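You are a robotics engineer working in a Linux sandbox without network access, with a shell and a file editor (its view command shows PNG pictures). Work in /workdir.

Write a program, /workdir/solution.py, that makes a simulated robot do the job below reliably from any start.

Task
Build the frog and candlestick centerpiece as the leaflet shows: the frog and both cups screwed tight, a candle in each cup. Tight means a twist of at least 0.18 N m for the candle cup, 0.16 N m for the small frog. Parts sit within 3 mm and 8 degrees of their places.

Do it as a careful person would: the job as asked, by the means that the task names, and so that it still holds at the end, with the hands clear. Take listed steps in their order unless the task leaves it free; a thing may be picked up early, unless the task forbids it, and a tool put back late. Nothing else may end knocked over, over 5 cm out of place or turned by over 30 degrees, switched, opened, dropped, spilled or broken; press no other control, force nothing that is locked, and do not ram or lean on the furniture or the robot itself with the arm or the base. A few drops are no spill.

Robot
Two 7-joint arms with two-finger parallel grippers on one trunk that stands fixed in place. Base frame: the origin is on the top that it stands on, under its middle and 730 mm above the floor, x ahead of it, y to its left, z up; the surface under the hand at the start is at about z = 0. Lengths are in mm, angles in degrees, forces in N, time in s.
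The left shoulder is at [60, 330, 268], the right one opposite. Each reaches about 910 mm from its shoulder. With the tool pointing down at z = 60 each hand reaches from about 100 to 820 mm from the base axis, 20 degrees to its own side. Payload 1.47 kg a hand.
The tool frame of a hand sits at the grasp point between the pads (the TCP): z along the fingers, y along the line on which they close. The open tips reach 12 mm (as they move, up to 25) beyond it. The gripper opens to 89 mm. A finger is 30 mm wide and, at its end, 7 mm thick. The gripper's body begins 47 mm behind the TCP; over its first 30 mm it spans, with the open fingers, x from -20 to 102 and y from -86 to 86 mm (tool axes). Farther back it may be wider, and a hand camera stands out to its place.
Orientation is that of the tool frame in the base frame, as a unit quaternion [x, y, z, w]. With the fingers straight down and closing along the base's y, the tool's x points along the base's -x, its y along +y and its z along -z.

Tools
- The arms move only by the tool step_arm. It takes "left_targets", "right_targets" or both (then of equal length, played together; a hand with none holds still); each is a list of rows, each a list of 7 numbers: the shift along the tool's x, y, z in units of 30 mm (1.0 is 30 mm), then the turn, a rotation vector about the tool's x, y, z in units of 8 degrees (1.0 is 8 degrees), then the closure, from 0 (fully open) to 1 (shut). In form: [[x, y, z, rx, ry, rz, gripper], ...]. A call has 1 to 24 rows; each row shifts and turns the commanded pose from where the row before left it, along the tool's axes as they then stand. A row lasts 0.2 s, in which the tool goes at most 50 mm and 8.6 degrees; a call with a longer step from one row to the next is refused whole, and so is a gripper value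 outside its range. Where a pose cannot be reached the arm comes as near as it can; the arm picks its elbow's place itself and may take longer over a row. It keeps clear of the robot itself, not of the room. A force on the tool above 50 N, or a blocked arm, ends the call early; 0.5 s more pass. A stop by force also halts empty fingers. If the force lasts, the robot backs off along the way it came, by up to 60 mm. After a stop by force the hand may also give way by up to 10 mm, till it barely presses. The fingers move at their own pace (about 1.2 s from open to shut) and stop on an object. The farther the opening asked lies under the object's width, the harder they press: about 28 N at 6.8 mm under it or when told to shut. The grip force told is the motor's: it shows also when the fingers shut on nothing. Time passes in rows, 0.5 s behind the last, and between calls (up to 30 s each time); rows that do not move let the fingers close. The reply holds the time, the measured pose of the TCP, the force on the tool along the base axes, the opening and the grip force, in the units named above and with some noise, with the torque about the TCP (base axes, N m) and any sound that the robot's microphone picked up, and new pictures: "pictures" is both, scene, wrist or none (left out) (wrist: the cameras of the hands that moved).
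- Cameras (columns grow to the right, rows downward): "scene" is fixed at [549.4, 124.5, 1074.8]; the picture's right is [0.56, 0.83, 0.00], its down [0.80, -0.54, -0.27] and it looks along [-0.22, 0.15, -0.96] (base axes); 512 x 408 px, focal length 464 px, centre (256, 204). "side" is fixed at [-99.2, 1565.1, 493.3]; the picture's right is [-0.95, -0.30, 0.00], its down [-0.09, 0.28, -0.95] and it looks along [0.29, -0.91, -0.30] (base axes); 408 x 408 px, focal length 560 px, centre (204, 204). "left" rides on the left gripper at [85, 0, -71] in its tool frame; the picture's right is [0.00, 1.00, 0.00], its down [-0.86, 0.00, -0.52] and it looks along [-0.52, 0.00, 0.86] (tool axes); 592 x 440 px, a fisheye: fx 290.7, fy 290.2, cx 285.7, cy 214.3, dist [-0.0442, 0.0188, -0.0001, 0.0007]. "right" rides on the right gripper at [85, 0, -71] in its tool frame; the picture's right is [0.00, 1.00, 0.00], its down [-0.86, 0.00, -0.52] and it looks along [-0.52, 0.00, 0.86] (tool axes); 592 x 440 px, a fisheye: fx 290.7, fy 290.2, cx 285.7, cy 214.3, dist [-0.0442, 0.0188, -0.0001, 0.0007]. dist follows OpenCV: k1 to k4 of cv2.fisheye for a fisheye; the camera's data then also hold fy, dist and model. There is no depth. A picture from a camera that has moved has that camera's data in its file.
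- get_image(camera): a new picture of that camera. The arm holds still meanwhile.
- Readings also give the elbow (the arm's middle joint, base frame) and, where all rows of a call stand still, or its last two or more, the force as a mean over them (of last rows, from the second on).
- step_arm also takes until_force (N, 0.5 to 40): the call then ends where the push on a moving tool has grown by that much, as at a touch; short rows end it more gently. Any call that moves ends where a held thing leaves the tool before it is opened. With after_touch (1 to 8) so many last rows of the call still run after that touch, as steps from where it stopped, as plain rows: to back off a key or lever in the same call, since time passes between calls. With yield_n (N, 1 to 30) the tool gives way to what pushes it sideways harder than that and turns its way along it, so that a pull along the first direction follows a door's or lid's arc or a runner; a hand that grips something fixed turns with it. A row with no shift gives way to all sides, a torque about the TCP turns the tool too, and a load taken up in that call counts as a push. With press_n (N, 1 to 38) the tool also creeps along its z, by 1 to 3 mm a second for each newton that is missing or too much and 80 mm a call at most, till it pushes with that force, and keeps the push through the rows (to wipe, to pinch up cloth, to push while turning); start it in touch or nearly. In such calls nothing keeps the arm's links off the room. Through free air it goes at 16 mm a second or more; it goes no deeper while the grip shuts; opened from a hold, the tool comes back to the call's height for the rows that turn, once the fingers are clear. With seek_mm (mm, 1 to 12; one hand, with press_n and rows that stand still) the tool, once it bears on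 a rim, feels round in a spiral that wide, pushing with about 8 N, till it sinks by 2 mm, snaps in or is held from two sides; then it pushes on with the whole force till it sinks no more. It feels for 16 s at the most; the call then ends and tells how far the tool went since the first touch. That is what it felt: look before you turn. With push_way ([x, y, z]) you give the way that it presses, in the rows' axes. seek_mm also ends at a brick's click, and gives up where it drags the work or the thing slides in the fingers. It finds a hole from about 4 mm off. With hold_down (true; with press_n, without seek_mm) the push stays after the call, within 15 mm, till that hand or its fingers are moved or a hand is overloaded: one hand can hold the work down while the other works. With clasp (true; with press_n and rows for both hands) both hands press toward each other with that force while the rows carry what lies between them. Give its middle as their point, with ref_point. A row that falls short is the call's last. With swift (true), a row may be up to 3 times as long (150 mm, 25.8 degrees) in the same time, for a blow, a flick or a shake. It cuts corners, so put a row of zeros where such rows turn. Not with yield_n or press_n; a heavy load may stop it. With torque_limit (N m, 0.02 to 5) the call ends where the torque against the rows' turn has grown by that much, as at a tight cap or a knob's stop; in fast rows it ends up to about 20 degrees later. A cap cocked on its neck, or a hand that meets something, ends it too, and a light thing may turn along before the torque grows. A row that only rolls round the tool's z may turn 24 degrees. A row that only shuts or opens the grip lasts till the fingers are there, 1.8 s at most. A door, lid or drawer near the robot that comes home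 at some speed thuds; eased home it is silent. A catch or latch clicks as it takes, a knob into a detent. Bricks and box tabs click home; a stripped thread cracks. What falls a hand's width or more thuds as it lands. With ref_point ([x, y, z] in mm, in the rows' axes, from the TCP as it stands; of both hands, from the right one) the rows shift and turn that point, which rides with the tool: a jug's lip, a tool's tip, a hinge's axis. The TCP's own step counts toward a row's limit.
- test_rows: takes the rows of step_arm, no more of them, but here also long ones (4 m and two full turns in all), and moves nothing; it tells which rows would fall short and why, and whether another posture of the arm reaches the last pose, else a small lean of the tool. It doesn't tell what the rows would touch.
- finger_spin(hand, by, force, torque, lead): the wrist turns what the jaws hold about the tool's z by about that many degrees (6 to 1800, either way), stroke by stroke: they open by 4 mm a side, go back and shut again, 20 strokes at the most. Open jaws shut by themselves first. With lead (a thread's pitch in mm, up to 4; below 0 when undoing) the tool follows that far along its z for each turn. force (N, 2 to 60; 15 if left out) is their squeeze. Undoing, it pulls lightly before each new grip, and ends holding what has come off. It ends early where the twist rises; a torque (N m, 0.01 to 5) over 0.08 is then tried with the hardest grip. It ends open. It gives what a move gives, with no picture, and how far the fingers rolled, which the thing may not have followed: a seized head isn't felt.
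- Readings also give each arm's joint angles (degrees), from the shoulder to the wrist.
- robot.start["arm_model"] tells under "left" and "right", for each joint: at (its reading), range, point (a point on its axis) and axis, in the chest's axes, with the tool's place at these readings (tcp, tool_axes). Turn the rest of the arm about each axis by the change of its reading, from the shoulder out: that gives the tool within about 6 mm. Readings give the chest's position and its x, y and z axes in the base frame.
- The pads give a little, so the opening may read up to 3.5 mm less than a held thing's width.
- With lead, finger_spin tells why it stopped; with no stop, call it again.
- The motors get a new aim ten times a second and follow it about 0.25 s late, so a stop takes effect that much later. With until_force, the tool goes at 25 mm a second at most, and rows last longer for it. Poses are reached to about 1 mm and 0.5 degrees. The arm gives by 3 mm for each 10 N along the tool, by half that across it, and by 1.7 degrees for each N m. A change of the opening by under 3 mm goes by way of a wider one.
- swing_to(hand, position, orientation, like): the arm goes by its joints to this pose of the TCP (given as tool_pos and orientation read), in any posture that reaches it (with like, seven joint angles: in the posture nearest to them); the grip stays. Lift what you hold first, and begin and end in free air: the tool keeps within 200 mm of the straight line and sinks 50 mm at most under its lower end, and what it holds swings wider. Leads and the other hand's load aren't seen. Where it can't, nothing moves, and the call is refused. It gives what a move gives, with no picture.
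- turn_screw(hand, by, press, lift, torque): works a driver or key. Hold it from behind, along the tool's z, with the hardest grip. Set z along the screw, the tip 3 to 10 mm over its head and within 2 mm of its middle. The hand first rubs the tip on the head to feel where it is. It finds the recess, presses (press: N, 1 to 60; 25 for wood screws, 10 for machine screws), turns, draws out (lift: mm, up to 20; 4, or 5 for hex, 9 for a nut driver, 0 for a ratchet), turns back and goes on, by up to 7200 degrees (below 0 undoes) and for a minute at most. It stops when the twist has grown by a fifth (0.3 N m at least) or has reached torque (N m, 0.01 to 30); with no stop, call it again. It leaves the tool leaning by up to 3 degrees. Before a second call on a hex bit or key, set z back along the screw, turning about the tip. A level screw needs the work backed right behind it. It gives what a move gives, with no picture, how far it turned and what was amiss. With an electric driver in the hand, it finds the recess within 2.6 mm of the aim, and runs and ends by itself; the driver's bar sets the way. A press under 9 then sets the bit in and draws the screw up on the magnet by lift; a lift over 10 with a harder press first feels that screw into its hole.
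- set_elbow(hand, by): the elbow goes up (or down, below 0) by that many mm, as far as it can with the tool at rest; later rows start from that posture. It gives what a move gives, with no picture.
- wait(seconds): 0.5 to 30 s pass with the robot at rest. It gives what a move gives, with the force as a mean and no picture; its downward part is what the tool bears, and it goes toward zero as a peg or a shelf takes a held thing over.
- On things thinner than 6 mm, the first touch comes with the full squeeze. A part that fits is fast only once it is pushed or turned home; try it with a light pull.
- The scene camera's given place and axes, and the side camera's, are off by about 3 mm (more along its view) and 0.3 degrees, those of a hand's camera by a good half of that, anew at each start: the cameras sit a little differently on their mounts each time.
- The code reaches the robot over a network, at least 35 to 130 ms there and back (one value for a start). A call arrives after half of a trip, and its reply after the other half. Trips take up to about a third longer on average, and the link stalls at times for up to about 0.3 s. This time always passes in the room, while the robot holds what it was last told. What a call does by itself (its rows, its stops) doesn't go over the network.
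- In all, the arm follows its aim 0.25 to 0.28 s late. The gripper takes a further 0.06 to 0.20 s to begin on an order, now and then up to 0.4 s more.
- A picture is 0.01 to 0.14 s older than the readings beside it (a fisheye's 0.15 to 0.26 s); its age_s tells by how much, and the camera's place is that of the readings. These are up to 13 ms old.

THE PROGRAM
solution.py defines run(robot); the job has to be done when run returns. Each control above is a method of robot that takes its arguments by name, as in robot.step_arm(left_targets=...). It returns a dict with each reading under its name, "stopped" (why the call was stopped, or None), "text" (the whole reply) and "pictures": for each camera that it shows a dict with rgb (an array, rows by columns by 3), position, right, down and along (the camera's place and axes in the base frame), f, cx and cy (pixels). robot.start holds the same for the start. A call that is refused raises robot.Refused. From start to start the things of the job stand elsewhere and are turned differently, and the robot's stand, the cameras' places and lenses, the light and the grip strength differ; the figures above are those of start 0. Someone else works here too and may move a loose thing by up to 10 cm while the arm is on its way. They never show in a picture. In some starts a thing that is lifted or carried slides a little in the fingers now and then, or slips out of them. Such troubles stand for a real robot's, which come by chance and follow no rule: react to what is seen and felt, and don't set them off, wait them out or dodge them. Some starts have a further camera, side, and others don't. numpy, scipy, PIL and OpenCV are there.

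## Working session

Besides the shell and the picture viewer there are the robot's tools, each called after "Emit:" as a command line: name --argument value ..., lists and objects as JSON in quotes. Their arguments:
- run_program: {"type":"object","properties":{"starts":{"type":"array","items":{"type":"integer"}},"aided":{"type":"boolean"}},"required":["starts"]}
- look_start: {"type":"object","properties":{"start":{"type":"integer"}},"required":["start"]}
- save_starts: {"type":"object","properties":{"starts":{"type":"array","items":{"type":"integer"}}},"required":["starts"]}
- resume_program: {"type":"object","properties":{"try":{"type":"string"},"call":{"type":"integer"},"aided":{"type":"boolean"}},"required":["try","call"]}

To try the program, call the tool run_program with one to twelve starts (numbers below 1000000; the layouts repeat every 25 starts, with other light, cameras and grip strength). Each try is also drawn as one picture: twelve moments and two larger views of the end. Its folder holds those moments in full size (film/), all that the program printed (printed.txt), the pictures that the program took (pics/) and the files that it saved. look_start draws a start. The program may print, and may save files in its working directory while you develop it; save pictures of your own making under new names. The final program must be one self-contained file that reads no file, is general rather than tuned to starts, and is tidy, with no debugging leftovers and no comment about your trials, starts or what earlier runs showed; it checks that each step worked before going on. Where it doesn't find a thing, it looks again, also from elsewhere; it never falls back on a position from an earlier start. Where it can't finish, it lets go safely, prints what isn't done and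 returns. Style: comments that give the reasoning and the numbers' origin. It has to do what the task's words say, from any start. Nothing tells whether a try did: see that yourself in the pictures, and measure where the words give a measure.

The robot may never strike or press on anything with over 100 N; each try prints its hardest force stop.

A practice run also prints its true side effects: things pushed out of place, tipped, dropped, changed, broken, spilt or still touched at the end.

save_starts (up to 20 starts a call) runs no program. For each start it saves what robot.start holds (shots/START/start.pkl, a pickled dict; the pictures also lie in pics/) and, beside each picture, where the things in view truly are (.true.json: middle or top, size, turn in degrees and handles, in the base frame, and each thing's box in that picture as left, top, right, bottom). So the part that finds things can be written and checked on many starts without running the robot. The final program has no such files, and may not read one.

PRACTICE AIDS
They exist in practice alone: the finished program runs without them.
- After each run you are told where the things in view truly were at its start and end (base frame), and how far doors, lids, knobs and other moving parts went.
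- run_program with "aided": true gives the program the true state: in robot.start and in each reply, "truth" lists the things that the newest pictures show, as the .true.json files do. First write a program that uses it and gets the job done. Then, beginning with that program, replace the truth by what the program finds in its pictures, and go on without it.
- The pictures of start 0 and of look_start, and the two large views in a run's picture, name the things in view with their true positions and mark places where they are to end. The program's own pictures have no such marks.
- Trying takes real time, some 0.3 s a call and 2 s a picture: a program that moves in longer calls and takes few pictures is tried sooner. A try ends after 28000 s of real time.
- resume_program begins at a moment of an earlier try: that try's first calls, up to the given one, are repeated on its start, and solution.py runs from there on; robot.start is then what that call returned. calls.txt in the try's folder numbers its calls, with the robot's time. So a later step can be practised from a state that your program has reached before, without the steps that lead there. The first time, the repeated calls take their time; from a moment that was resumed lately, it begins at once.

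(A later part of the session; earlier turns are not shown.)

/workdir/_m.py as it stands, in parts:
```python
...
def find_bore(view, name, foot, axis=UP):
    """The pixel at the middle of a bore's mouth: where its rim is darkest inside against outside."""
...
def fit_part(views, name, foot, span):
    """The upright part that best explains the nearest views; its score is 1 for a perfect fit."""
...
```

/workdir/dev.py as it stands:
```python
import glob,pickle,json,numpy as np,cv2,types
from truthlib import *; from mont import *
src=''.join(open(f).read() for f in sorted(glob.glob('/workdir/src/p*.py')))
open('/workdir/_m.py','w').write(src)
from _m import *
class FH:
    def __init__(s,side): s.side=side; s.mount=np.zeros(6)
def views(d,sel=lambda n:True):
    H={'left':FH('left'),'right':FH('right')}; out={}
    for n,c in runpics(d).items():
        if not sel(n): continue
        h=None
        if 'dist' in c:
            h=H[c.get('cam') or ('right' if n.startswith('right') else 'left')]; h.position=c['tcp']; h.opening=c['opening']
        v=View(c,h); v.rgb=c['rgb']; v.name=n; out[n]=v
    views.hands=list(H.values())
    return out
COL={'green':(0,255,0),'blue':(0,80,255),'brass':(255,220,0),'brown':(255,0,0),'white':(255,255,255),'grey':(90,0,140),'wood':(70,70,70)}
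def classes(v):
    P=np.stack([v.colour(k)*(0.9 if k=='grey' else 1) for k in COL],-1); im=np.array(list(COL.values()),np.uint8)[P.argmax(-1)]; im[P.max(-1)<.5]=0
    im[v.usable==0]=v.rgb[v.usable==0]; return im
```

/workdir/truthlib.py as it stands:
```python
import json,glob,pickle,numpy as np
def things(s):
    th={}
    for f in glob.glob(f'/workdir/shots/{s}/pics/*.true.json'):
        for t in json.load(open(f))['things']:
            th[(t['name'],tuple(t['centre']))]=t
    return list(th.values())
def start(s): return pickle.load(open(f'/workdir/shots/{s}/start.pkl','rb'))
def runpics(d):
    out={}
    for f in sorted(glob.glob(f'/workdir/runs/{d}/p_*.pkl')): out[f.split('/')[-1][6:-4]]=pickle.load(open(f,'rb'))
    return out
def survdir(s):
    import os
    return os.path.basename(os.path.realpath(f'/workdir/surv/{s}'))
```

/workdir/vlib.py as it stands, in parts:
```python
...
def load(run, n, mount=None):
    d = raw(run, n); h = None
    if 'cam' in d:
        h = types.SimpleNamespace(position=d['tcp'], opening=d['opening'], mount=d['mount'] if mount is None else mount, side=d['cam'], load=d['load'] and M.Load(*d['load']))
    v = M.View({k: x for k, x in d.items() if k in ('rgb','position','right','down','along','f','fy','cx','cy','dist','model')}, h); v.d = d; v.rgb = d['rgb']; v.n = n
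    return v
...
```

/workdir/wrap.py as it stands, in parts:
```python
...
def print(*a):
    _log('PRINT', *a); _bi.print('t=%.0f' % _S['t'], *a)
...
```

```bash
cd /workdir; sed -n 300,600p src/p5_job.py
```

```text
        return view

    # ---- taking and setting down

    def rod_ways(self, hand, load, rod):
        if load.rough or (load.name in SCREWED and abs(load.lean) > 2):
            return []
        lowest = self.lowest(load, rod)
        # For screwing the wrist begins wound up, so that it can start the thread in one go.
        return self.ways(hand, load, self.table.base.rod(rod, lowest), self.table.base.top(rod) + 60 - lowest,
                         rod, (100, 110, 120) if load.name in SCREWED else TWISTS)

    def lowest(self, load, rod):
        """How low the load can be taken: to its seat, or till the rod's tip is 4 mm from the palm."""
        return max(self.table.base.seat(rod), RODS[rod][1] - (load.foot[2] + 43))

    def ways_to(self, part, rod):
        """Ways to take a standing part; leaning ones only where an upright hand has little room."""
        ways, name = [], part.name
        for hand in self.hands:
            for lean in (0, 10, 15, 20, 25, -10, -15, -20, -25):
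                load = grasp(name, lean)
                found = self.ways(hand, load, part.foot, HEIGHT[name] - KINDS[name].reach + 40, part)
                # Setting a part down on the way is a detour, and so is a change of arms.
                cost = 8 * (bool(found) and not self.rod_ways(hand, load, rod)) + (hand is not self.busy)
                ways += [way._replace(score=way.score - cost) for way in found]
                if lean == 0 and any(way.score - cost > 11 for way in found):
                    break
        return ways

    def ways_to_fallen(self, part):
        """Ways to take a fallen part across its axis; best those that then stand it up in one go."""
        ways, costs = [], []
        for hand in self.hands:
            for lean in (MOST_LEAN[0], -45, -20, 0, 20, 35):
                for way in self.ways(hand, grasp_fallen(part, lean), part.below(part.girth()), 60, part):
                    skew = np.degrees(np.arcsin(abs(part.axis @ way.goal[1][:, 1])))
                    if skew < 20:
                        ways.append(way)
                        costs.append((skew + righted(part, *way.goal)[1]) / 2)
        return [way._replace(score=way.score + min(costs) - cost) for way, cost in zip(ways, costs)]

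    def pick(self, name, rod):
        options = [(way, part) for part in self.table.parts if part.name == name
                   for way in (self.ways_to(part, rod) if part.upright else self.ways_to_fallen(part))]
        with self.visit([way for way, _ in options]) as way:
            part = next(part for option, part in options if option is way)
            hand, (goal, axes), planned = way.hand, way.goal, Part(name, part.foot, axis=part.axis)
            view = hand.look()
            neighbour_moved = self.check_neighbours(view, part)
            if not (self.locate if planned.upright else self.locate_fallen)(view, part):
                self.table.parts.remove(part)
                raise Setback(f"the {name} is not where it was")
            if neighbour_moved or apart(part.girth(), planned.girth()) > 5 or part.axis @ planned.axis < 0.9:
                raise Setback("something has been moved")
            self.reach_round(hand, goal + (part.girth() - planned.girth()) * [1, 1, 0], axes)
            view = hand.look()
            if not self.still_there(view, part):
                raise Setback(f"the {name} is not between the fingers")
            hand.squeeze()
            # A wider grip has caught the part askew, such as the frog by its head.
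            if not (-4 < hand.grip - KINDS[name].width < 2.5 if planned.upright else hand.grip > 15):
                hand.fingers(wide(name))
                raise Setback(f"the {name} does not sit right in the grip")
            if planned.upright:
                hand.load = way.load._replace(foot=self.foot_in_hand(hand, part, view))
            else:
                hand.load = righted(part, hand.position, hand.axes)[0]
            self.table.parts.remove(part)
            self.calibration.solve()
            hand.go(hand.aim[0] + 4 * UP)

    def reach_round(self, hand, goal, axes):
        """Feels its way down round a part; the last 6 mm go in small steps."""
        if (hand.go(goal + 6 * unit(hand.aim[0] - goal), axes, until_force=LIGHT_TOUCH)
                or hand.settle(goal, axes, 0.7, until_force=2 * LIGHT_TOUCH)):
            raise Setback("the fingers did not get round the part")

    def foot_in_hand(self, hand, part, before):
        """The jaws centre a round part, and along the pads it stays where it stood. How they have
        pushed the frog is seen by comparing with the picture from before they closed."""
        if part.name != "frog":
            return (part.foot - hand.position) @ hand.axes * [1, 0, 1]
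        pushed = find_plinth(hand.look(), part.foot) - find_plinth(before, part.foot)
        return (part.foot + pushed - hand.position) @ hand.axes

    def check_load(self):
        """Takes note if the load has slipped out, or slid so far that a narrower part is gripped."""
        hand = self.holder()
        if hand and not hand.holds():
            hand.squeeze()
            print(f"the {hand.load.name} has slipped")
            hand.load = hand.load._replace(rough=True) if hand.grip > 8 else None

    def set_down(self, hand, rod=None):
        """Stands the load on a free spot from where an upright hand can take it to its rod."""
        load, table = hand.load, self.table
        takers = [taker for taker in self.hands if rod is None or self.rod_ways(taker, grasp(load.name, 0), rod)]
        spots = [spot for spot in table.free_spots(table.base.middle)
                 if any(250 < apart(spot, taker.shoulder) < 600 for taker in takers)
                 and 250 < apart(spot, hand.shoulder) < 640 and spot[0] > 130]
        with self.visit([way for spot in spots[:60:5] for way in self.ways(hand, load, spot, 60, None)]) as way:
            goal, axes = way.goal
            if not (hand.go(goal + 8 * UP, until_force=LIGHT_TOUCH)
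                    or hand.settle(goal + 5 * UP, axes, 1, until_force=LIGHT_TOUCH)):
                hand.go(goal - 4 * UP, stride=1.5, until_force=2)
            # A load that has slid touches down early, by 25 mm at the most.
            if not hand.holds() or hand.underside() > 25:
                raise Setback(f"the {load.name} did not get down to the table")
            if not load.rough:  # how a rough one stands has to be seen
                table.parts.append(Part(load.name, (hand.position + hand.axes @ load.foot) * [1, 1, 0]))
            hand.let_go()

    # ---- fitting

    def line_up(self, hand, rod, axes):
        """From the hover pose to 4 mm over the rod's tip or the cup's rim, looking twice on the way."""
        table, mouth = self.table, self.table.base.top(rod)

        def holding_at(height):
            return table.base.rod(rod, height) - axes @ hand.load.foot

        # A base that has just been found from three sides needs less proof.
        self.base_lost = not self.track_base(self.look_at_load(hand), FAIR_FIT - 0.1 * self.base_searched)
        if self.base_lost:
            raise Setback("the base is not where it was")
        if (hand.go(holding_at(mouth + 9), axes, until_force=LIGHT_TOUCH)
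                or hand.settle(holding_at(mouth + 4), axes, until_force=LIGHT_TOUCH)):
            raise Setback("something is in the way above the rod")
        # From so close the hand hides much of the base, which fitted a moment ago.
        if not self.track_base(self.look_at_load(hand), FAIR_FIT - 0.1):
            raise Setback("the base does not show as it should")
        if np.linalg.norm(holding_at(mouth + 4) - hand.position) > 1.5:
            hand.settle(holding_at(mouth + 4), axes, until_force=LIGHT_TOUCH)

    def lower(self, hand, height, stride, force):
        """Lowers the load's underside to this height or till it touches, giving way sideways."""
        drop = hand.underside() - height
        return drop > 1 and hand.go(hand.aim[0] - drop * UP, stride=stride, until_force=force, yield_n=1.5)

    def enter(self, hand, mouth):
        """Gets the hole over the rod, or the candle into the cup. A first touch is often only the
        hole's edge, which a second push gets past; after that the hand feels round for the hole."""
        def on_rim():
            return hand.holds() and hand.underside() > mouth - 3.2

        hand.go(hand.aim[0] - 12 * UP, stride=2, until_force=LIGHT_TOUCH)
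        if on_rim():
            self.lower(hand, mouth - 8, 1.5, LIGHT_TOUCH + 1)
        if on_rim():
            hand.follow([hand.aim] * 3, press_n=5, seek_mm=5, push_way=(-hand.axes.T @ UP).tolist())
        return not on_rim()

    def slide_home(self, hand, rod):
        """Takes the load down as far as the hand can go; the rest of the way it falls by itself.
        Where it gets to its seat, the touch there also proves the height of the stack below."""
        lowest = self.lowest(hand.load, rod)
        seated = lowest == self.table.base.seat(rod)
        for force in (6, 10):
            touched = self.lower(hand, lowest - 7 * seated, 4, force)
            if not hand.holds() or hand.underside() < lowest + 5:
                break
        else:
            raise Setback(f"the {hand.load.name} does not go down")
        if seated and hand.holds() and not touched and hand.underside() < lowest - 5:
            print(f"the stack on the {rod} rod is lower than it should be")

    def screw(self, hand):
        """Starts the thread, makes it tight and lets go."""
        start, name = hand.aim, hand.load.name
        hand.follow([(start[0], start[1] @ turn("z", 10 * row)) for row in range(1, 23)],
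                    press_n=4, torque_limit=0.15, yield_n=2)
        # A thread that has caught holds against a light pull.
        if not hand.go(hand.aim[0] + 8 * UP, stride=1, until_force=LIGHT_TOUCH) or not hand.holds():
            raise Setback("the thread has not caught")
        hand.load = None
        for _ in range(6):
            # Half as much again as is asked for; at twice as much the base turns on the table.
            reply = self.robot.finger_spin(hand=hand.side, by=1800, force=15, torque=1.5 * TIGHT[name], lead=0.9)
            hand.read(reply, resync=True)
            hand.open_to(hand.opening)
            if "torque asked for" in (hand.stopped or "") and self.resists(hand, 1.2 * TIGHT[name]):
                if abs(hand.twist) > 120:  # the last joint needs some slack for the way up
                    hand.go(hand.aim[0], hand.aim[1] @ turn("z", 50 * np.sign(hand.twist)))
                return
        raise GiveUp(f"the {name} does not get tight")

    def resists(self, hand, torque):
        """A second, slow try of the twist with a new grip, which a passing jolt can't fool."""
        opening = hand.opening
        hand.fingers(0)
        start = hand.aim
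        resisted = hand.follow([(start[0], start[1] @ turn("z", row)) for row in range(1, 11)], torque_limit=torque)
        hand.fingers(opening)
        return resisted

    def fit(self, hand, ways, rod):
        """Puts the load on its rod. True if it then holds there by its thread, or is seen there."""
        name = hand.load.name
        with self.visit(ways) as way:
            self.line_up(hand, rod, way.goal[1])
            entered = self.enter(hand, self.table.base.top(rod))
            if not hand.holds() or not (entered or name in SCREWED):
                raise Setback(f"the {name} did not go on")
            if name in SCREWED:
                self.screw(hand)
            else:
                self.slide_home(hand, rod)
                hand.let_go()
            self.back_off(way, rest=2)
            view = hand.look()
        if name in SCREWED or self.shows([view], name, rod):
            self.table.base.stacks[rod].append(name)
            self.track_base(view, FAIR_FIT)
            return True
        return False

    def shows(self, views, name, rod):
        """A part in its place fills half of its outline or more with its colour."""
        foot = self.table.base.rod(rod, self.table.base.seat(rod))
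        return max(colour_shares(view, name, foot)[0] for view in views) > 0.35

    # ---- the steps

    def advance(self, name, rod):
        """Does the next thing that this step needs. True once the part is in its place."""
        table = self.table
        self.check_load()
        if self.base_lost:
            self.look_for_base()
        if hand := self.holder():
            if ways := self.rod_ways(hand, hand.load, rod):
                return self.fit(hand, ways, rod)
            self.set_down(hand, rod)
            return False
        loose, fitted = [part.name for part in table.parts], sum(table.base.stacks.values(), [])
        if (loose + fitted).count(name) < [step[0] for step in STEPS].count(name):
            over_rod = apart(self.last_seen, table.base.rod(rod, 0)) < 40 and name not in SCREWED and self.tried
            if not self.look_for(name):
                # Last held over the rod and nowhere else to be seen, it may be where it belongs.
                if over_rod and self.shows(self.look_round(table.base.rod(rod, 0)), name, rod):
                    table.base.stacks[rod].append(name)
                    return True
                if name not in loose:
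                    raise GiveUp(f"the {name} was not found")
        self.pick(name, rod)
        return False

    def do_step(self, name, rod):
        self.tried, self.last_seen, self.base_searched = [], self.table.base.middle, False
        misses = 0
        for _ in range(24):
            try:
                if self.advance(name, rod):
                    return
            except Setback as setback:
                print(f"{name}: {setback}")
                hand = self.holder()
                misses = misses + 1 if hand else 0
                if misses == 3:  # the grip itself may be at fault
                    hand.load, misses = hand.load._replace(rough=True), 0
        raise GiveUp(f"the {name} could not be put on the {rod} rod")

    def stand_clear(self):
        """Sets down whatever is still held and takes the hand away from the work."""
        for _ in range(4):
            try:
                self.check_load()
                if hand := self.holder():
                    self.set_down(hand)
                if self.busy:
                    self.park(self.busy)
                return
            except (Setback, self.robot.Refused) as setback:
                print(f"standing clear: {setback}")


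def run(robot):
    job, to_do = Job(robot), list(STEPS)
    try:
        job.survey()
        while to_do:
            job.do_step(*to_do[0])
            to_do.pop(0)
    except (GiveUp, Setback, robot.Refused) as trouble:
        print(f"Stopped: {trouble}")
    job.stand_clear()
    print("Not done: " + ", ".join(f"{name} on the {rod} rod" for name, rod in to_do) if to_do else "Done.")
```

```bash
cd /workdir; cat trace.py wrap.py exp_fall.py; ls runs | tail -24; for d in runs/024_*; do echo == $d; grep -h -E "TOPPLE|FOUND|RESULT" $d/printed.txt | cut -c1-170; done | head -120
```

```text
_ENTER = 'do_step pick fit set_down screw look_for look_for_base slide_home'.split()
_RESULT = 'choose locate locate_fallen still_there shows enter resists'.split()

# ======== development wrapper (not part of the final program) ========
import pickle as _pk, time as _tm, traceback as _tb, builtins as _bi, sys as _sys
np.set_printoptions(precision=1, suppress=True, linewidth=200)
_S = dict(n=0, t=0.0, pics=0, depth=0, t0=_tm.time())
def _log(*a):
    with open('log.txt', 'a') as f: _bi.print('%4d %6.1f' % (_S['n'], _S['t']), *a, file=f)
def print(*a):
    _log('PRINT', *a); _bi.print('t=%.0f' % _S['t'], *a)
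def _fmt(x):
    if isinstance(x, Part): return 'Part(%s %s %.2f%s)' % (x.name, x.middle()[:2], x.score, '' if x.upright else ' tilt %.0f az %.0f' % (np.degrees(np.arccos(x.axis[2])), bearing(x.axis)))
    if isinstance(x, Base): return 'Base(%s %.2f)' % (x.middle[:2], x.yaw)
    if isinstance(x, Way): return 'Way(%.1f %s goal %s yaw %.0f lean %.0f)' % (x.score, x.hand.side, x.goal[0], bearing(x.goal[1][:, 0]), x.load.lean)
    if isinstance(x, Hand): return x.side + ('' if x.load is None else '[%s %s %.1f]%s' % (*x.load[:3], '~' * x.load.rough))
    if isinstance(x, View): return 'pic%s' % getattr(x, 'number', '?')
    if isinstance(x, (list, tuple)): return '(' + ', '.join(map(_fmt, x)) + ')' if len(x) < 7 else '[%d]' % len(x)
    if isinstance(x, (float, np.floating)): return '%.2f' % x
    if isinstance(x, np.ndarray) and x.size == 1: return '%.2f' % x.item()
    if isinstance(x, np.ndarray) and x.shape == (3, 3): return 'R'
    return str(x)
def _trace(owner, name, enter=False):
    f = getattr(owner, name) if owner else globals()[name]
    def g(*a, **k):
        txt = name + ' ' + ' '.join(_fmt(x) for x in a if not isinstance(x, Job))
        if enter: _log('>>', txt, '(real %.0f)' % (_tm.time() - _S['t0']) if name == 'do_step' else ''); return f(*a, **k)
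        r = f(*a, **k); _log('  =', txt, '->', _fmt(r)); return r
    setattr(owner, name, g) if owner else globals().__setitem__(name, g)
class _Robot:
    def __init__(s, r): s.r = r; s.start = r.start; s.Refused = r.Refused
    def __getattr__(s, name):
        def call(**k):
            r = getattr(s.r, name)(**k); _S['n'] += 1; _S['t'] = r.get('time_s', _S['t'])
            if name == 'get_image': _S['truth'] = r.get('truth'); return r
            ex = [l[:230] for l in r['text'].split('\n') if l and not l.startswith(('left_', 'right_', 'chest', 'time_s', 'head pan', 'left joints allow', 'right joints allow'))]
            if name == 'test_rows':
                if 'every row' not in r['text']: _log('   test', ex)
                return r
            side = k.get('hand') or ('left' if 'left_targets' in k else 'right')
            opts = {a: (b if not isinstance(b, list) else len(b)) for a, b in k.items() if a not in ('pictures', 'hand')}
            _S['tq'] = r[side + '_torque'][2]
            if side + '_tool_pos' in r:
                _log('   ', side[0], name[:4], ' '.join('%s=%s' % (a.replace(side + '_targets', 'n'), b) for a, b in opts.items()), np.array(r[side + '_tool_pos']), 'F', np.array(r[side + '_ft_force']),
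                     'T%.2f' % r[side + '_torque'][2], 'op', r[side + '_opening'], r[side + '_finger_force'], 'q', np.array(r[side + '_joint angles']).round().astype(int)[[2, 6]], ex or '')
            return r
        return call
_view_init = View.__init__
def _vi(s, picture, hand=None):
    _view_init(s, picture, hand); _S['pics'] += 1; s.number = n = _S['pics']
    d = {k: v for k, v in picture.items() if k != 'rgb'}; d['png'] = cv2.imencode('.png', picture['rgb'])[1]; d['by'] = _sys._getframe(2).f_code.co_name; d['t'] = _S['t']; d['truth'] = _S.get('truth')
    if hand: d.update(cam=hand.side, tcp=hand.position, opening=hand.opening, mount=hand.mount, load=hand.load and tuple(hand.load))
    J = _S.get('job')
    if J and J.table: d.update(base=(J.table.base.middle, J.table.base.yaw), stacks={k: list(v) for k, v in J.table.base.stacks.items()}, parts=[(p.name, p.foot, p.axis) for p in J.table.parts])
    _pk.dump(d, open('v_%03d.pkl' % n, 'wb'))
View.__init__ = _vi
_job_init = Job.__init__
def _ji(s, r): _job_init(s, r); _S['job'] = s
Job.__init__ = _ji
for _n in _ENTER:
    if hasattr(Job, _n): _trace(Job, _n, True)
for _n in _RESULT:
    if hasattr(Job, _n): _trace(Job, _n)
_tb0 = Job.track_base
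def _tb1(s, v, least):
    r = _tb0(s, v, least); _log('  = track', _fmt(v), r, _fmt(s.table.base), '%.2f' % s.table.base.refit([v], 1)[1], _truth(('three-rod base',))); return r
Job.track_base = _tb1
def _truth(names, near=None):
    return ['%s %s yaw %s tilt %s' % (t['name'], t['centre'], t.get('yaw'), t.get('tilt')) for t in (_S.get('truth') or []) if t['name'] in names and (near is None or apart(t['centre'], near) < 40)]
_ml0 = Job.look_at_load
def _ml1(s, hand):
    old = hand.load; v = _ml0(s, hand)
    if hand.load is not old: _log('  SLID', _fmt(v), old.foot, hand.load.foot)
    for t in _S.get('truth') or []:
        if t['name'].endswith(hand.load.name) and np.linalg.norm(t['centre'] - hand.position) < 60:
            up = v.tool @ tool_axes(0, hand.load.lean).T @ UP
            _log('  TRUE in hand', t['name'], (np.array(t['centre']) - v.tcp - up * t['size'][2] / 2) @ v.tool - hand.load.foot, 'tilt', t.get('tilt'))
    return v
Job.look_at_load = _ml1
_solve = Calibration.solve
def _so(s): _solve(s); _log('  mounts', *[np.array2string(h.mount, precision=2) for h in s.hands])
Calibration.solve = _so
_run = run
def run(robot):
    try: _run(_Robot(robot))
    except Exception: _log(_tb.format_exc()); raise
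    finally: _log('real %.0f s' % (_tm.time() - _S['t0']))
_trace(Table, 'find_stray')
_POOL = ['candle', 'candle cup', 'vase spindle', 'round foot', 'finial ball', 'drip pan', 'ball bead', 'finial foot', 'tapered stem', 'candle cup', 'spool spindle', 'frog', 'candle']
def _exp(robot):
    job = Job(robot); job.survey()
    seed = int(abs(robot.start['right_tool_pos'][0] * 10) + abs(robot.start['left_tool_pos'][1] * 10)); rng = np.random.default_rng(seed)
    for name in list(dict.fromkeys(str(n) for n in rng.permutation(_POOL)))[:4]:
        job.tried = []; flat = HEIGHT[name] < 20
        job.ways_to = lambda part, rod: [w for h in job.hands for l in ((30,) if flat else (0, 10, -10)) for w in job.ways(h, grasp(name, l), part.foot, 70, part)]
        for _ in range(2):
            try: job.pick(name, 'middle'); break
            except Setback as e: print(name, e)
        hand = job.holder()
        if not hand:
            if [p.name for p in job.table.parts].count(name) < [s[0] for s in STEPS].count(name): job.look_for(name)
            continue
        load = hand.load; axis = up_at(load.lean); lean = -75 if flat else float(rng.choice([-65, 55])); up = up_at(lean)
        shape = hand_shape(hand.opening); middle = load.foot + axis * HEIGHT[name] / 2
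        low = min((circles(KINDS[name].profile, load.foot, axis) @ up).min() - 3, (shape[:, :3] @ up - shape[:, 3] - 6).min())
        hand.load = Load(name, middle + (low - middle @ up) * up, lean, True)
        _log('TOPPLE', name); rounds = 0
        for _ in range(12):
            try:
                job.check_load()
                if job.holder(): job.set_down(job.holder(), 'middle'); continue
                if [p.name for p in job.table.parts].count(name) < [s[0] for s in STEPS].count(name):
                    ok = job.look_for(name); p = job.table.parts[-1]
                    _log('FOUND', name, ok, _fmt(p), 'pic', job.searched[0].number, _truth([t['name'] for t in _S['truth'] or [] if t['name'].endswith(name)], p.middle()))
                    if not ok: break
                fallen = [p for p in job.table.parts if p.name == name and not p.upright]
                if not fallen or rounds == 4: break
                job.ways_to = lambda part, rod: []
                job.pick(name, 'middle'); rounds += 1
            except Setback as e: print(name, e)
        _log('RESULT', name, 'rounds', rounds)
        if job.holder(): break
    job.stand_clear()
def run(robot):
    try: _exp(_Robot(robot))
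    except Exception: _log(_tb.format_exc()); raise
021_start9
022_start11
023_start14
023_start15
023_start16
023_start17
023_start18
023_start19
023_start2
023_start20
023_start21
023_start22
023_start23
023_start24
024_start0
024_start1
024_start10
024_start3
024_start4
024_start5
024_start6
024_start7
024_start8
024_start9
== runs/024_start0
== runs/024_start1
== runs/024_start10
== runs/024_start3
== runs/024_start4
== runs/024_start5
== runs/024_start6
== runs/024_start7
== runs/024_start8
== runs/024_start9
```

```bash
cd /workdir; ls runs/024_start0 | head; for d in runs/024_*; do echo == $d; grep -h -E "TOPPLE|FOUND|RESULT|PRINT" $(find $d -name log.txt) | cut -c1-150 | sed 's/  */ /g'; done | head -230
```

```text
calls.txt
film
film.png
log.txt
pics
printed.txt
solution.py
v_001.pkl
v_002.pkl
v_003.pkl
== runs/024_start0
 64 113.9 TOPPLE spool spindle
 80 145.8 FOUND spool spindle True Part(spool spindle [366. 735.4] 0.89 tilt 90 az 45) pic 26 ['spool spindle [366.0, 736.0, 15.0] yaw 132.0 tilt 9
 111 199.7 FOUND spool spindle True Part(spool spindle [413.1 701.3] 1.23) pic 31 ['spool spindle [413.0, 701.0, 15.0] yaw 87.0 tilt 180']
 111 199.7 RESULT spool spindle rounds 1
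 118 221.5 PRINT finial ball the finial ball is not where it was
 118 221.5 PRINT finial ball no way there
 138 263.8 TOPPLE vase spindle
 153 298.4 FOUND vase spindle True Part(vase spindle [177.6 567. ] 0.93 tilt 98 az 60) pic 40 ['vase spindle [177.0, 567.0, 16.0] yaw -23.0 tilt 99']
 183 358.3 FOUND vase spindle True Part(vase spindle [331.1 741.1] 1.21) pic 45 ['vase spindle [331.0, 741.0, 26.0] yaw -67.0 tilt 0']
 183 358.3 RESULT vase spindle rounds 1
 195 380.3 PRINT frog the frog does not sit right in the grip
 209 397.1 TOPPLE frog
 224 431.1 FOUND frog True Part(frog [182.6 612.5] 0.84) pic 53 []
 224 431.1 RESULT frog rounds 0
== runs/024_start1
 65 117.8 TOPPLE spool spindle
 81 150.7 FOUND spool spindle True Part(spool spindle [465.8 -16.5] 1.18) pic 26 ['spool spindle [466.0, -16.0, 15.0] yaw -30.0 tilt 180']
 81 150.7 RESULT spool spindle rounds 0
 81 150.7 PRINT frog no way there
 81 150.7 PRINT frog no way there
 87 167.0 PRINT finial ball the finial ball is not where it was
 87 167.0 PRINT finial ball no way there
 107 207.8 TOPPLE ball bead
 124 240.3 FOUND ball bead True Part(ball bead [469.1 171.8] 1.11 tilt 43 az 180) pic 35 ['ball bead [469.0, 172.0, 17.0] yaw -74.0 tilt 141']
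 153 299.6 FOUND ball bead True Part(ball bead [430.1 115.4] 1.16) pic 40 ['ball bead [430.0, 115.0, 15.0] yaw -66.0 tilt 180']
 153 299.6 RESULT ball bead rounds 1
== runs/024_start10
 64 123.0 TOPPLE candle cup
 80 156.0 FOUND candle cup True Part(candle cup [540.7 211.7] 0.81 tilt 88 az 165) pic 26 []
 87 183.0 PRINT candle cup something has been moved
 95 209.2 PRINT candle cup something has been moved
 124 256.3 FOUND candle cup True Part(candle cup [437.9 270.1] 1.08 tilt 180 az 0) pic 33 []
 130 279.7 PRINT candle cup stopped in row 9 (right hand): the arm was blocked; the commanded pose is now the measured one
 161 350.7 FOUND candle cup True Part(candle cup [398. 258.8] 1.12) pic 38 []
 161 350.7 RESULT candle cup rounds 2
 173 373.8 TOPPLE round foot
 189 408.0 FOUND round foot True Part(round foot [540.3 233.2] 1.17 tilt 180 az 0) pic 43 ['round foot [540.0, 234.0, 9.0] yaw 26.0 tilt 180']
 219 481.6 FOUND round foot True Part(round foot [180.7 40.2] 1.17) pic 48 ['round foot [181.0, 40.0, 9.0] yaw -7.0 tilt 0']
 219 481.6 RESULT round foot rounds 1
 231 504.4 TOPPLE finial ball
 247 537.0 FOUND finial ball True Part(finial ball [ 550.9 -440. ] 1.12 tilt 63 az 180) pic 53 ['finial ball [551.0, -440.0, 27.0] yaw 92.0 tilt 67']
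 274 589.1 FOUND finial ball True Part(finial ball [ 313.8 -500.8] 1.21) pic 58 ['finial ball [314.0, -500.0, 25.0] yaw 67.0 tilt 0']
 274 589.1 RESULT finial ball rounds 1
 287 609.6 TOPPLE spool spindle
 303 637.9 FOUND spool spindle True Part(spool spindle [ 490.7 -440.3] 1.20) pic 63 ['spool spindle [491.0, -440.0, 15.0] yaw -61.0 tilt 180']
 303 637.9 RESULT spool spindle rounds 0
== runs/024_start3
 65 119.2 TOPPLE tapered stem
 82 160.7 FOUND tapered stem True Part(tapered stem [248.7 26.3] 1.16) pic 26 ['tapered stem [248.0, 27.0, 11.0] yaw -84.0 tilt 0']
 82 160.7 RESULT tapered stem rounds 0
 95 183.8 TOPPLE drip pan
 108 217.4 FOUND drip pan True Part(drip pan [512.5 93.2] 1.22 tilt 180 az 0) pic 31 ['drip pan [512.0, 94.0, 6.0] yaw -117.0 tilt 180']
 140 292.6 FOUND drip pan True Part(drip pan [216.3 -82.5] 1.24) pic 36 ['drip pan [216.0, -83.0, 6.0] yaw 141.0 tilt 0']
 140 292.6 RESULT drip pan rounds 1
 155 319.1 TOPPLE candle cup
 170 352.9 FOUND candle cup True Part(candle cup [152.8 -5.1] 1.09) pic 41 []
 170 352.9 RESULT candle cup rounds 0
 184 375.0 TOPPLE spool spindle
 203 413.5 FOUND spool spindle True Part(spool spindle [408.2 175.1] 0.89 tilt 90 az -150) pic 46 ['spool spindle [407.0, 177.0, 15.0] yaw 116.0 tilt
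 208 434.4 PRINT spool spindle something has been moved
 239 484.9 FOUND spool spindle True Part(spool spindle [533.1 79.2] 1.21) pic 52 ['spool spindle [533.0, 79.0, 15.0] yaw 117.0 tilt 180']
 239 484.9 RESULT spool spindle rounds 1
== runs/024_start4
 64 113.7 PRINT spool spindle the spool spindle is not between the fingers
 71 129.3 PRINT spool spindle the spool spindle is not where it was
 89 162.7 TOPPLE ball bead
 105 193.8 FOUND ball bead True Part(ball bead [ 160.8 -677. ] 1.13 tilt 43 az -90) pic 32 ['ball bead [161.0, -676.0, 17.0] yaw -164.0 tilt 39']
 132 253.7 FOUND ball bead True Part(ball bead [551.8 -17.5] 1.20) pic 37 ['ball bead [552.0, -17.0, 15.0] yaw -24.0 tilt 0']
 132 253.7 RESULT ball bead rounds 1
 147 285.3 TOPPLE frog
 208 377.9 FOUND frog True Part(frog [424.7 46.6] 0.74 tilt 100 az -90) pic 43 []
 213 392.1 PRINT frog something has been moved
 219 412.8 PRINT frog something has been moved
 224 420.3 PRINT frog something has been moved
 256 491.1 FOUND frog True Part(frog [459. 81.9] 0.88) pic 73 []
 256 491.1 RESULT frog rounds 1
 269 515.5 TOPPLE drip pan
 285 549.0 FOUND drip pan True Part(drip pan [289.2 -28.2] 1.21 tilt 180 az 0) pic 78 ['drip pan [289.0, -28.0, 6.0] yaw -149.0 tilt 180']
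 317 624.2 FOUND drip pan True Part(drip pan [268.2 103.7] 1.26) pic 83 ['drip pan [268.0, 104.0, 6.0] yaw -169.0 tilt 0']
 317 624.2 RESULT drip pan rounds 1
== runs/024_start5
 65 122.6 TOPPLE finial foot
 80 156.6 FOUND finial foot True Part(finial foot [ 594.8 -242.4] 1.19 tilt 180 az 0) pic 26 ['finial foot [594.0, -242.0, 9.0] yaw -131.0 tilt 180'
 110 234.7 FOUND finial foot True Part(finial foot [340.8 488.1] 1.19) pic 31 ['finial foot [340.0, 488.0, 9.0] yaw -26.0 tilt 0']
 110 234.7 RESULT finial foot rounds 1
 123 258.3 TOPPLE spool spindle
 139 291.5 FOUND spool spindle True Part(spool spindle [497.4 571.4] 1.22) pic 36 ['spool spindle [497.0, 571.0, 15.0] yaw -109.0 tilt 180']
 139 291.5 RESULT spool spindle rounds 0
 151 313.1 TOPPLE candle cup
 167 344.2 FOUND candle cup True Part(candle cup [602.8 500.7] 0.86 tilt 88 az 30) pic 41 []
 172 368.4 PRINT candle cup something has been moved
 177 379.9 PRINT candle cup something has been moved
 205 432.5 FOUND candle cup True Part(candle cup [566. 477.8] 0.84 tilt 88 az 180) pic 48 []
 232 486.2 FOUND candle cup True Part(candle cup [232.3 519.2] 1.08) pic 53 []
 232 486.2 RESULT candle cup rounds 2
 246 510.9 TOPPLE ball bead
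 261 542.4 FOUND ball bead True Part(ball bead [631.1 499.1] 1.04 tilt 82 az -165) pic 58 ['ball bead [631.0, 499.0, 17.0] yaw -75.0 tilt 68']
 289 597.8 FOUND ball bead True Part(ball bead [153.4 -20.7] 1.15) pic 63 ['ball bead [153.0, -21.0, 15.0] yaw -177.0 tilt 0']
 289 597.8 RESULT ball bead rounds 1
== runs/024_start6
 63 110.3 PRINT ball bead the ball bead is not between the fingers
 77 134.4 TOPPLE ball bead
 94 170.7 FOUND ball bead True Part(ball bead [ 290.5 -198.7] 1.04 tilt 64 az 120) pic 28 ['ball bead [290.0, -199.0, 17.0] yaw 39.0 tilt 68']
 123 229.2 FOUND ball bead True Part(ball bead [ 411.2 -801.6] 1.12) pic 33 ['ball bead [410.0, -801.0, 15.0] yaw -101.0 tilt 0']
 123 229.2 RESULT ball bead rounds 1
 135 250.6 TOPPLE finial foot
 151 287.6 FOUND finial foot True Part(finial foot [531.6 -91.6] 1.18 tilt 180 az 0) pic 38 ['finial foot [531.0, -92.0, 9.0] yaw 117.0 tilt 180']
 226 421.7 FOUND finial foot False Part(ball bead [ 411.2 -801.6] 1.12) pic 43 []
 226 421.7 RESULT finial foot rounds 1
 238 457.5 TOPPLE round foot
 254 494.9 FOUND round foot True Part(round foot [ 562.9 -124.8] 1.14 tilt 180 az 0) pic 70 ['round foot [562.0, -125.0, 9.0] yaw 62.0 tilt 180']
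 286 577.4 FOUND round foot True Part(round foot [202.7 -64. ] 1.15) pic 75 ['round foot [202.0, -64.0, 9.0] yaw -15.0 tilt 0']
 286 577.4 RESULT round foot rounds 1
 301 607.1 TOPPLE spool spindle
 317 642.1 FOUND spool spindle True Part(spool spindle [346.3 -36.6] 0.82 tilt 90 az 135) pic 80 ['spool spindle [347.0, -36.0, 15.0] yaw 38.0 tilt 9
 348 702.5 FOUND spool spindle True Part(spool spindle [ 211.5 -722. ] 1.22) pic 85 ['spool spindle [211.0, -722.0, 15.0] yaw -171.0 tilt 0']
 348 702.5 RESULT spool spindle rounds 1
== runs/024_start7
 63 120.6 TOPPLE finial foot
 78 155.1 FOUND finial foot True Part(finial foot [334.4 588. ] 1.22 tilt 180 az 0) pic 26 ['finial foot [334.0, 588.0, 9.0] yaw -89.0 tilt 180']
 108 222.9 FOUND finial foot True Part(finial foot [381.7 570.4] 1.23) pic 31 ['finial foot [381.0, 570.0, 9.0] yaw -87.0 tilt 0']
 108 222.9 RESULT finial foot rounds 1
 120 246.1 TOPPLE ball bead
 135 279.5 FOUND ball bead True Part(ball bead [269. -95.3] 0.97 tilt 64 az 105) pic 36 ['ball bead [269.0, -96.0, 17.0] yaw 42.0 tilt 83']
 166 342.3 FOUND ball bead True Part(ball bead [250.5 56.2] 1.18) pic 41 ['ball bead [250.0, 56.0, 15.0] yaw 70.0 tilt 0']
 166 342.3 RESULT ball bead rounds 1
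 178 364.4 TOPPLE finial ball
 197 409.4 FOUND finial ball True Part(finial ball [366.3 -41.1] 1.17 tilt 40 az -75) pic 46 ['finial ball [366.0, -41.0, 28.0] yaw -112.0 tilt 50']
 226 466.3 FOUND finial ball True Part(finial ball [372.4 -33. ] 1.18) pic 51 ['finial ball [372.0, -33.0, 25.0] yaw -162.0 tilt 0']
 226 466.3 RESULT finial ball rounds 1
 240 498.9 TOPPLE candle
 303 616.1 FOUND candle True Part(candle [266. -99.] 0.75 tilt 90 az 120) pic 56 []
 309 664.2 PRINT candle the candle is not where it was
 361 749.0 FOUND candle True Part(candle [ 231. -832.5] 0.76 tilt 40 az -165) pic 82 []
 366 794.4 PRINT candle the candle is not where it was
 418 889.9 FOUND candle True Part(candle [272.8 -99.1] 0.74 tilt 60 az 120) pic 108 []
 429 942.5 PRINT candle the candle is not between the fingers
 436 964.7 PRINT candle the candle is not where it was
 490 1065.9 FOUND candle True Part(candle [272.2 -98.6] 0.71 tilt 60 az 120) pic 136 []
 494 1104.4 PRINT candle out of reach
 504 1124.1 PRINT candle the candle is not where it was
 559 1230.9 FOUND candle True Part(candle [ 214.9 -839. ] 0.72) pic 162 []
 559 1230.9 RESULT candle rounds 0
== runs/024_start8
 65 120.7 TOPPLE ball bead
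 78 149.6 FOUND ball bead True Part(ball bead [ 298.3 -548.1] 1.11 tilt 43 az 75) pic 26 ['ball bead [298.0, -548.0, 17.0] yaw 174.0 tilt 141']
 85 176.8 PRINT ball bead the fingers did not get round the part
 92 194.2 PRINT ball bead the fingers did not get round the part
 119 247.7 FOUND ball bead True Part(ball bead [ 533.5 -581.4] 1.15) pic 33 ['ball bead [533.0, -581.0, 15.0] yaw 49.0 tilt 180']
 119 247.7 RESULT ball bead rounds 1
 132 270.2 TOPPLE candle
 195 379.4 FOUND candle True Part(candle [412.1 194.8] 0.77 tilt 90 az -120) pic 38 ['short candle [410.0, 192.0, 11.0] yaw 146.0 tilt 90']
 225 463.5 FOUND candle True Part(candle [412.1 239.1] 1.16) pic 65 ['short candle [412.0, 240.0, 44.0] yaw 6.0 tilt 0']
 225 463.5 RESULT candle rounds 1
 237 485.9 TOPPLE tapered stem
 253 518.7 FOUND tapered stem True Part(tapered stem [447.1 141.2] 1.18) pic 70 ['tapered stem [447.0, 142.0, 11.0] yaw -51.0 tilt 0']
 253 518.7 RESULT tapered stem rounds 0
 267 551.8 TOPPLE candle cup
 283 589.0 FOUND candle cup True Part(candle cup [ 310.9 -360.5] 1.13) pic 75 []
 283 589.0 RESULT candle cup rounds 0
== runs/024_start9
 63 116.6 TOPPLE finial foot
 76 148.1 FOUND finial foot True Part(finial foot [ 505.9 -453.9] 1.22 tilt 180 az 0) pic 26 ['finial foot [506.0, -454.0, 9.0] yaw -110.0 tilt 180'
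 83 172.1 PRINT finial foot the fingers did not get round the part
 111 230.6 FOUND finial foot True Part(finial foot [ 437. -442.3] 1.22) pic 32 ['finial foot [437.0, -442.0, 9.0] yaw -6.0 tilt 0']
 111 230.6 RESULT finial foot rounds 1
 125 261.5 TOPPLE spool spindle
 141 291.3 FOUND spool spindle True Part(spool spindle [523.6 324.7] 0.83 tilt 90 az 0) pic 37 ['spool spindle [524.0, 324.0, 15.0] yaw -92.0 tilt 90
 146 315.6 PRINT spool spindle something has been moved
 176 379.5 FOUND spool spindle True Part(spool spindle [ 415.2 -218. ] 1.22) pic 43 ['spool spindle [415.0, -218.0, 15.0] yaw -43.0 tilt 0']
 176 379.5 RESULT spool spindle rounds 1
 188 398.9 TOPPLE candle
 206 442.3 FOUND candle True Part(candle [282.1 200.3] 1.01 tilt 90 az 0) pic 48 ['short candle [287.0, 200.0, 11.0] yaw -90.0 tilt 90']
 218 468.7 PRINT candle the candle is not between the fingers
 290 595.5 FOUND candle True Part(candle [561.5 312.8] 0.83 tilt 90 az -15) pic 55 ['short candle [566.0, 312.0, 11.0] yaw -102.0 tilt 90']
 363 736.0 FOUND candle False Part(spool spindle [ 415.2 -218. ] 1.22) pic 82 []
 363 736.0 RESULT candle rounds 2
 376 785.1 PRINT frog the frog does not sit right in the grip
 391 811.3 TOPPLE frog
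 453 910.9 FOUND frog True Part(frog [ 535.6 -517.4] 0.81) pic 112 []
 453 910.9 RESULT frog rounds 0
```

```bash
cd /workdir; awk '$1>=111 && $1<=119' runs/024_start0/log.txt | cut -c1-220; echo; awk '$1>=81 && $1<=88' runs/024_start1/log.txt | cut -c1-220; echo;  awk '$1>=52 && $1<=72' runs/024_start4/log.txt | cut -c1-220; cat vlib.py t_sheet.py
```

```text
 111  199.7   = find_stray <<run_path>.Table object at 0x7f9f72c2dfd0> (pic31, pic32, pic33) spool spindle [396.9 693.5  26.6] -> Part(spool spindle [413.1 701.3] 1.23)
 111  199.7 FOUND spool spindle True Part(spool spindle [413.1 701.3] 1.23) pic 31 ['spool spindle [413.0, 701.0, 15.0] yaw 87.0 tilt 180']
 111  199.7 RESULT spool spindle rounds 1
 111  199.7 >> pick finial ball middle 
 112  207.5     l step n=7 [ 62.2 713.5 337.5] F [ 0.  -0.1  0.6] T0.02 op 89.0 0.0 q [27 77] 
 113  207.5   = choose [145] -> Way(15.0 right goal [460.8 237.2  32.6] yaw 55 lean 0)
 114  213.5     r step n=24 [ 446.  -137.8  290.6] F [-0.5  0.9  0.4] T0.01 op 70.0 0.1 q [28 25] 
 115  216.5     r step n=8 [432.6 204.4 270.8] F [0.2 0.2 0.9] T0.04 op 70.0 0.1 q [38 11] 
 116  219.0     r step n=6 [457.1 239.4 105.8] F [-0.1  0.2 -0.1] T-0.01 op 70.0 0.1 q [36 13] 
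 117  219.0   = locate pic34 Part(finial ball [460.8 237.2] 0.84) -> False
 118  221.5     r step n=4 [434.7 207.4 270. ] F [0.  0.5 0.3] T0.01 op 70.0 0.0 q [37 10] 
 118  221.5 PRINT finial ball the finial ball is not where it was
 118  221.5 >> pick finial ball middle 
 118  221.5 PRINT finial ball no way there
 118  221.5 >> look_for finial ball 
 119  227.0     r step n=24 [ 235.1 -716.3  331.1] F [-0.3  0.  -0.7] T-0.01 op 70.0 0.1 q [-13  11] 

  81  150.7   = find_stray <<run_path>.Table object at 0x7f3a631a5fd0> (pic26, pic27, pic28) spool spindle [436.3  12.7  49.8] -> Part(spool spindle [465.8 -16.5] 1.18)
  81  150.7 FOUND spool spindle True Part(spool spindle [465.8 -16.5] 1.18) pic 26 ['spool spindle [466.0, -16.0, 15.0] yaw -30.0 tilt 180']
  81  150.7 RESULT spool spindle rounds 0
  81  150.7 >> pick frog middle 
  81  150.7 PRINT frog no way there
  81  150.7 >> pick frog middle 
  81  150.7 PRINT frog no way there
  81  150.7 >> pick finial ball middle 
  82  161.5     l step n=21 [ 63.5 710.8 341.1] F [ 0.3  1.  -0.9] T-0.02 op 88.5 0.1 q [-31 101] 
  83  161.5   = choose [64] -> Way(15.0 right goal [ 219.4 -488.6   32.6] yaw -45 lean 0)
  84  163.7     r step n=7 [ 229.1 -498.3  269.4] F [ 0.7 -0.5  1.4] T-0.01 op 69.9 0.0 q [-4  4] 
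  85  165.4     r step n=6 [ 217.9 -488.   101.3] F [-0.2 -0.5 -0.2] T0.00 op 69.9 0.0 q [-5  3] 
  86  165.4   = locate pic29 Part(finial ball [ 219.4 -488.6] 0.86) -> False
  87  167.0     r step n=4 [ 227.6 -498.7  270.3] F [-0.3 -0.5  0.1] T-0.01 op 69.9 0.0 q [-4  3] 
  87  167.0 PRINT finial ball the finial ball is not where it was
  87  167.0 >> pick finial ball middle 
  87  167.0 PRINT finial ball no way there
  87  167.0 >> look_for finial ball 
  88  170.8     r step n=16 [ 256.6 -528.   270.3] F [-0.4  0.2 -1.2] T0.04 op 88.8 0.2 q [17 87] 

  52   95.4     r step n=3 [  58.5 -708.3  339.4] F [ 0.3 -0.7 -1.1] T-0.01 op 88.8 0.1 q [-36 -61] 
  53   95.4   = choose [162] -> Way(15.0 left goal [ 429.9 -179.1   26.1] yaw -54 lean 0)
  54  101.1     l step n=24 [452.5 149.8 286.7] F [ 0.6  0.4 -0.2] T-0.06 op 44.4 0.1 q [18 26] 
  55  103.3     l step n=8 [ 429.3 -180.8  270.4] F [-0.5  0.4  0.4] T-0.02 op 44.4 0.0 q [32 10] 
  56  105.0     l step n=6 [ 429.3 -179.9   97.2] F [-0.5  0.3  0.7] T-0.03 op 44.4 0.1 q [28 13] 
  57  105.0   = locate pic24 Part(spool spindle [ 429.9 -179.1] 0.83) -> True
  58  108.4     l step n=2 until_force=3 [ 427.6 -179.5   33.8] F [-0.4 -0.5 -0.2] T0.01 op 44.4 0.0 q [26 14] 
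  59  109.2     l step n=1 until_force=6 [ 429.4 -179.1   28.1] F [-0.4  0.4 -0.7] T0.00 op 44.4 0.1 q [26 14] 
  60  109.9     l step n=1 until_force=6 [ 428.5 -178.2   25.4] F [-0.1  0.8  0.6] T-0.04 op 44.4 0.0 q [26 14] 
  61  110.7     l step n=1 until_force=6 [ 429.2 -178.7   26.3] F [-1.   0.6  0. ] T0.01 op 44.4 0.1 q [26 14] 
  62  110.7   = still_there pic25 Part(spool spindle [ 429.2 -178.5] 0.83) -> False
  63  112.2     l step n=4 [ 430.5 -178.1   95.6] F [-0.6 -1.2  0.7] T-0.03 op 44.4 0.1 q [28 12] 
  64  113.7     l step n=4 [ 430.1 -178.1  270.8] F [ 1.2 -0.3 -0.3] T0.02 op 44.4 0.0 q [32  9] 
  64  113.7 PRINT spool spindle the spool spindle is not between the fingers
  64  113.7 >> pick spool spindle middle 
  65  120.4     l step n=24 [197.2 723.6 329.2] F [-0.7  0.2 -0.6] T-0.01 op 44.4 0.2 q [-29  14] 
  66  121.6     l step n=3 [ 61.9 712.1 337.1] F [-0.4 -0.5 -0.3] T-0.01 op 44.4 0.0 q [-32  20] 
  67  121.6   = choose [162] -> Way(15.0 right goal [ 429.2 -178.5   26.1] yaw 22 lean 0)
  68  126.0     r step n=18 [ 429.6 -177.   270.4] F [ 0.5 -1.  -0.2] T0.00 op 43.9 0.1 q [23 -5] 
  69  127.8     r step n=6 [ 427.4 -177.3   96.1] F [-0.5 -0.2 -0.5] T-0.02 op 43.9 0.0 q [25  0] 
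  70  127.8   = locate pic26 Part(spool spindle [ 429.2 -178.5] 0.83) -> False
  71  129.3     r step n=4 [ 429.  -176.3  269.5] F [ 0.2 -0.6 -0.3] T0.04 op 43.9 0.2 q [22 -5] 
  71  129.3 PRINT spool spindle the spool spindle is not where it was
  71  129.3 >> look_for spool spindle 
  72  133.2     r step n=16 [ 389.7 -191.2  269.6] F [ 0.  -0.7 -0.2] T0.03 op 88.8 0.1 q [   9 -103] 
import pickle, cv2, numpy as np, glob, types, re
import dev
from dev import *
import _m as M
def raw(run, n):
    d = pickle.load(open('/workdir/runs/%s/v_%03d.pkl' % (run, n), 'rb')); d['rgb'] = cv2.imdecode(d.pop('png'), 1); return d
def load(run, n, mount=None):
    d = raw(run, n); h = None
    if 'cam' in d:
        h = types.SimpleNamespace(position=d['tcp'], opening=d['opening'], mount=d['mount'] if mount is None else mount, side=d['cam'], load=d['load'] and M.Load(*d['load']))
    v = M.View({k: x for k, x in d.items() if k in ('rgb','position','right','down','along','f','fy','cx','cy','dist','model')}, h); v.d = d; v.rgb = d['rgb']; v.n = n
    return v
def count(run): return len(glob.glob('/workdir/runs/%s/v_*.pkl' % run))
def dots(im, px, col=(255,0,0), s=1):
    for p in px*s + (s-1)/2: cv2.circle(im, (int(round(p[0]*16)), int(round(p[1]*16))), 16, col, -1, cv2.LINE_AA, 4)
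def sheet(ims, path, cols=3):
    h=max(i.shape[0] for i in ims); w=max(i.shape[1] for i in ims); rows=(len(ims)+cols-1)//cols
    out=np.zeros((rows*h, cols*w,3),np.uint8)
    for k,i in enumerate(ims): out[k//cols*h:k//cols*h+i.shape[0], k%cols*w:k%cols*w+i.shape[1]]=i
    cv2.imwrite(path, out[...,::-1])
def lab(im, t):
    im=im.copy(); cv2.putText(im,t,(4,16),0,0.5,(255,255,0),1,cv2.LINE_AA); return im
if __name__=='__main__':
    import sys
    run=sys.argv[1]; ns=[int(a) for a in sys.argv[2:]]
    sheet([lab(raw(run,n)['rgb'],'%s %d t=%.0f'%(run,n,raw(run,n)['t'])) for n in ns],'/workdir/view/s.png',2 if len(ns)<5 else 3)
from vlib import *
import sys
ims=[]
for a in sys.argv[1:]:
    run,n=a.split(':'); run=run if '_' in run else '021_start'+run
    ims.append(lab(raw(run,int(n))['rgb'],a))
sheet(ims,'view/s.png',3 if len(ims)>4 else 2)
```

```bash
cd /workdir; cat dev.py | head -20; python3 t_sheet.py 024_start0:34 024_start1:29 024_start4:25 024_start4:26; cat > t_x.py <<'E'
from vlib import *
for run,n,name in (('024_start0',34,'finial ball'),('024_start1',29,'finial ball'),('024_start4',24,'spool spindle'),('024_start4',25,'spool spindle'),('024_start4',26,'spool spindle')):
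    v=load(run,n); foot=[p[1] for p in v.d['parts'] if p[0]==name][0]
    seen=M.fit_part([v],name,foot,10)
    print(run,n,foot,seen.foot,seen.score,M.find_bore(v,name,seen.foot),[(t['centre'],t.get('tilt')) for t in v.d['truth'] if t['name']==name])
E
python3 t_x.py
```

```text
import glob,pickle,json,numpy as np,cv2,types
from truthlib import *; from mont import *
src=''.join(open(f).read() for f in sorted(glob.glob('/workdir/src/p*.py')))
open('/workdir/_m.py','w').write(src)
from _m import *
class FH:
    def __init__(s,side): s.side=side; s.mount=np.zeros(6)
def views(d,sel=lambda n:True):
    H={'left':FH('left'),'right':FH('right')}; out={}
    for n,c in runpics(d).items():
        if not sel(n): continue
        h=None
        if 'dist' in c:
            h=H[c.get('cam') or ('right' if n.startswith('right') else 'left')]; h.position=c['tcp']; h.opening=c['opening']
        v=View(c,h); v.rgb=c['rgb']; v.name=n; out[n]=v
    views.hands=list(H.values())
    return out
COL={'green':(0,255,0),'blue':(0,80,255),'brass':(255,220,0),'brown':(255,0,0),'white':(255,255,255),'grey':(90,0,140),'wood':(70,70,70)}
def classes(v):
    P=np.stack([v.colour(k)*(0.9 if k=='grey' else 1) for k in COL],-1); im=np.array(list(COL.values()),np.uint8)[P.argmax(-1)]; im[P.max(-1)<.5]=0
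024_start0 34 [460.77893092 237.17848473   0.        ] [462.5543392  225.48090366   0.        ] 0.04892727575830894 None [([451.0, 186.0, 25.0], 0)]
024_start1 29 [ 219.39555177 -488.63306312    0.        ] [ 208.14791072 -485.03008115    0.        ] -0.019055782654380023 None [([160.0, -449.0, 25.0], 0)]
024_start4 24 [ 429.89669246 -179.07080241    0.        ] [ 429.37825663 -178.93427713    0.        ] 0.8181817337545514 [283.57192392 216.62366878] [([430.0, -178.0, 15.0], 0)]
024_start4 25 [ 429.15559181 -178.48967227    0.        ] [ 420.35070568 -191.65351092    0.        ] 0.015357248961239928 None [([476.0, -121.0, 15.0], 0)]
024_start4 26 [ 429.15559181 -178.48967227    0.        ] [ 428.94709815 -183.4390834     0.        ] 0.007777930885027757 None [([476.0, -121.0, 15.0], 0)]
```

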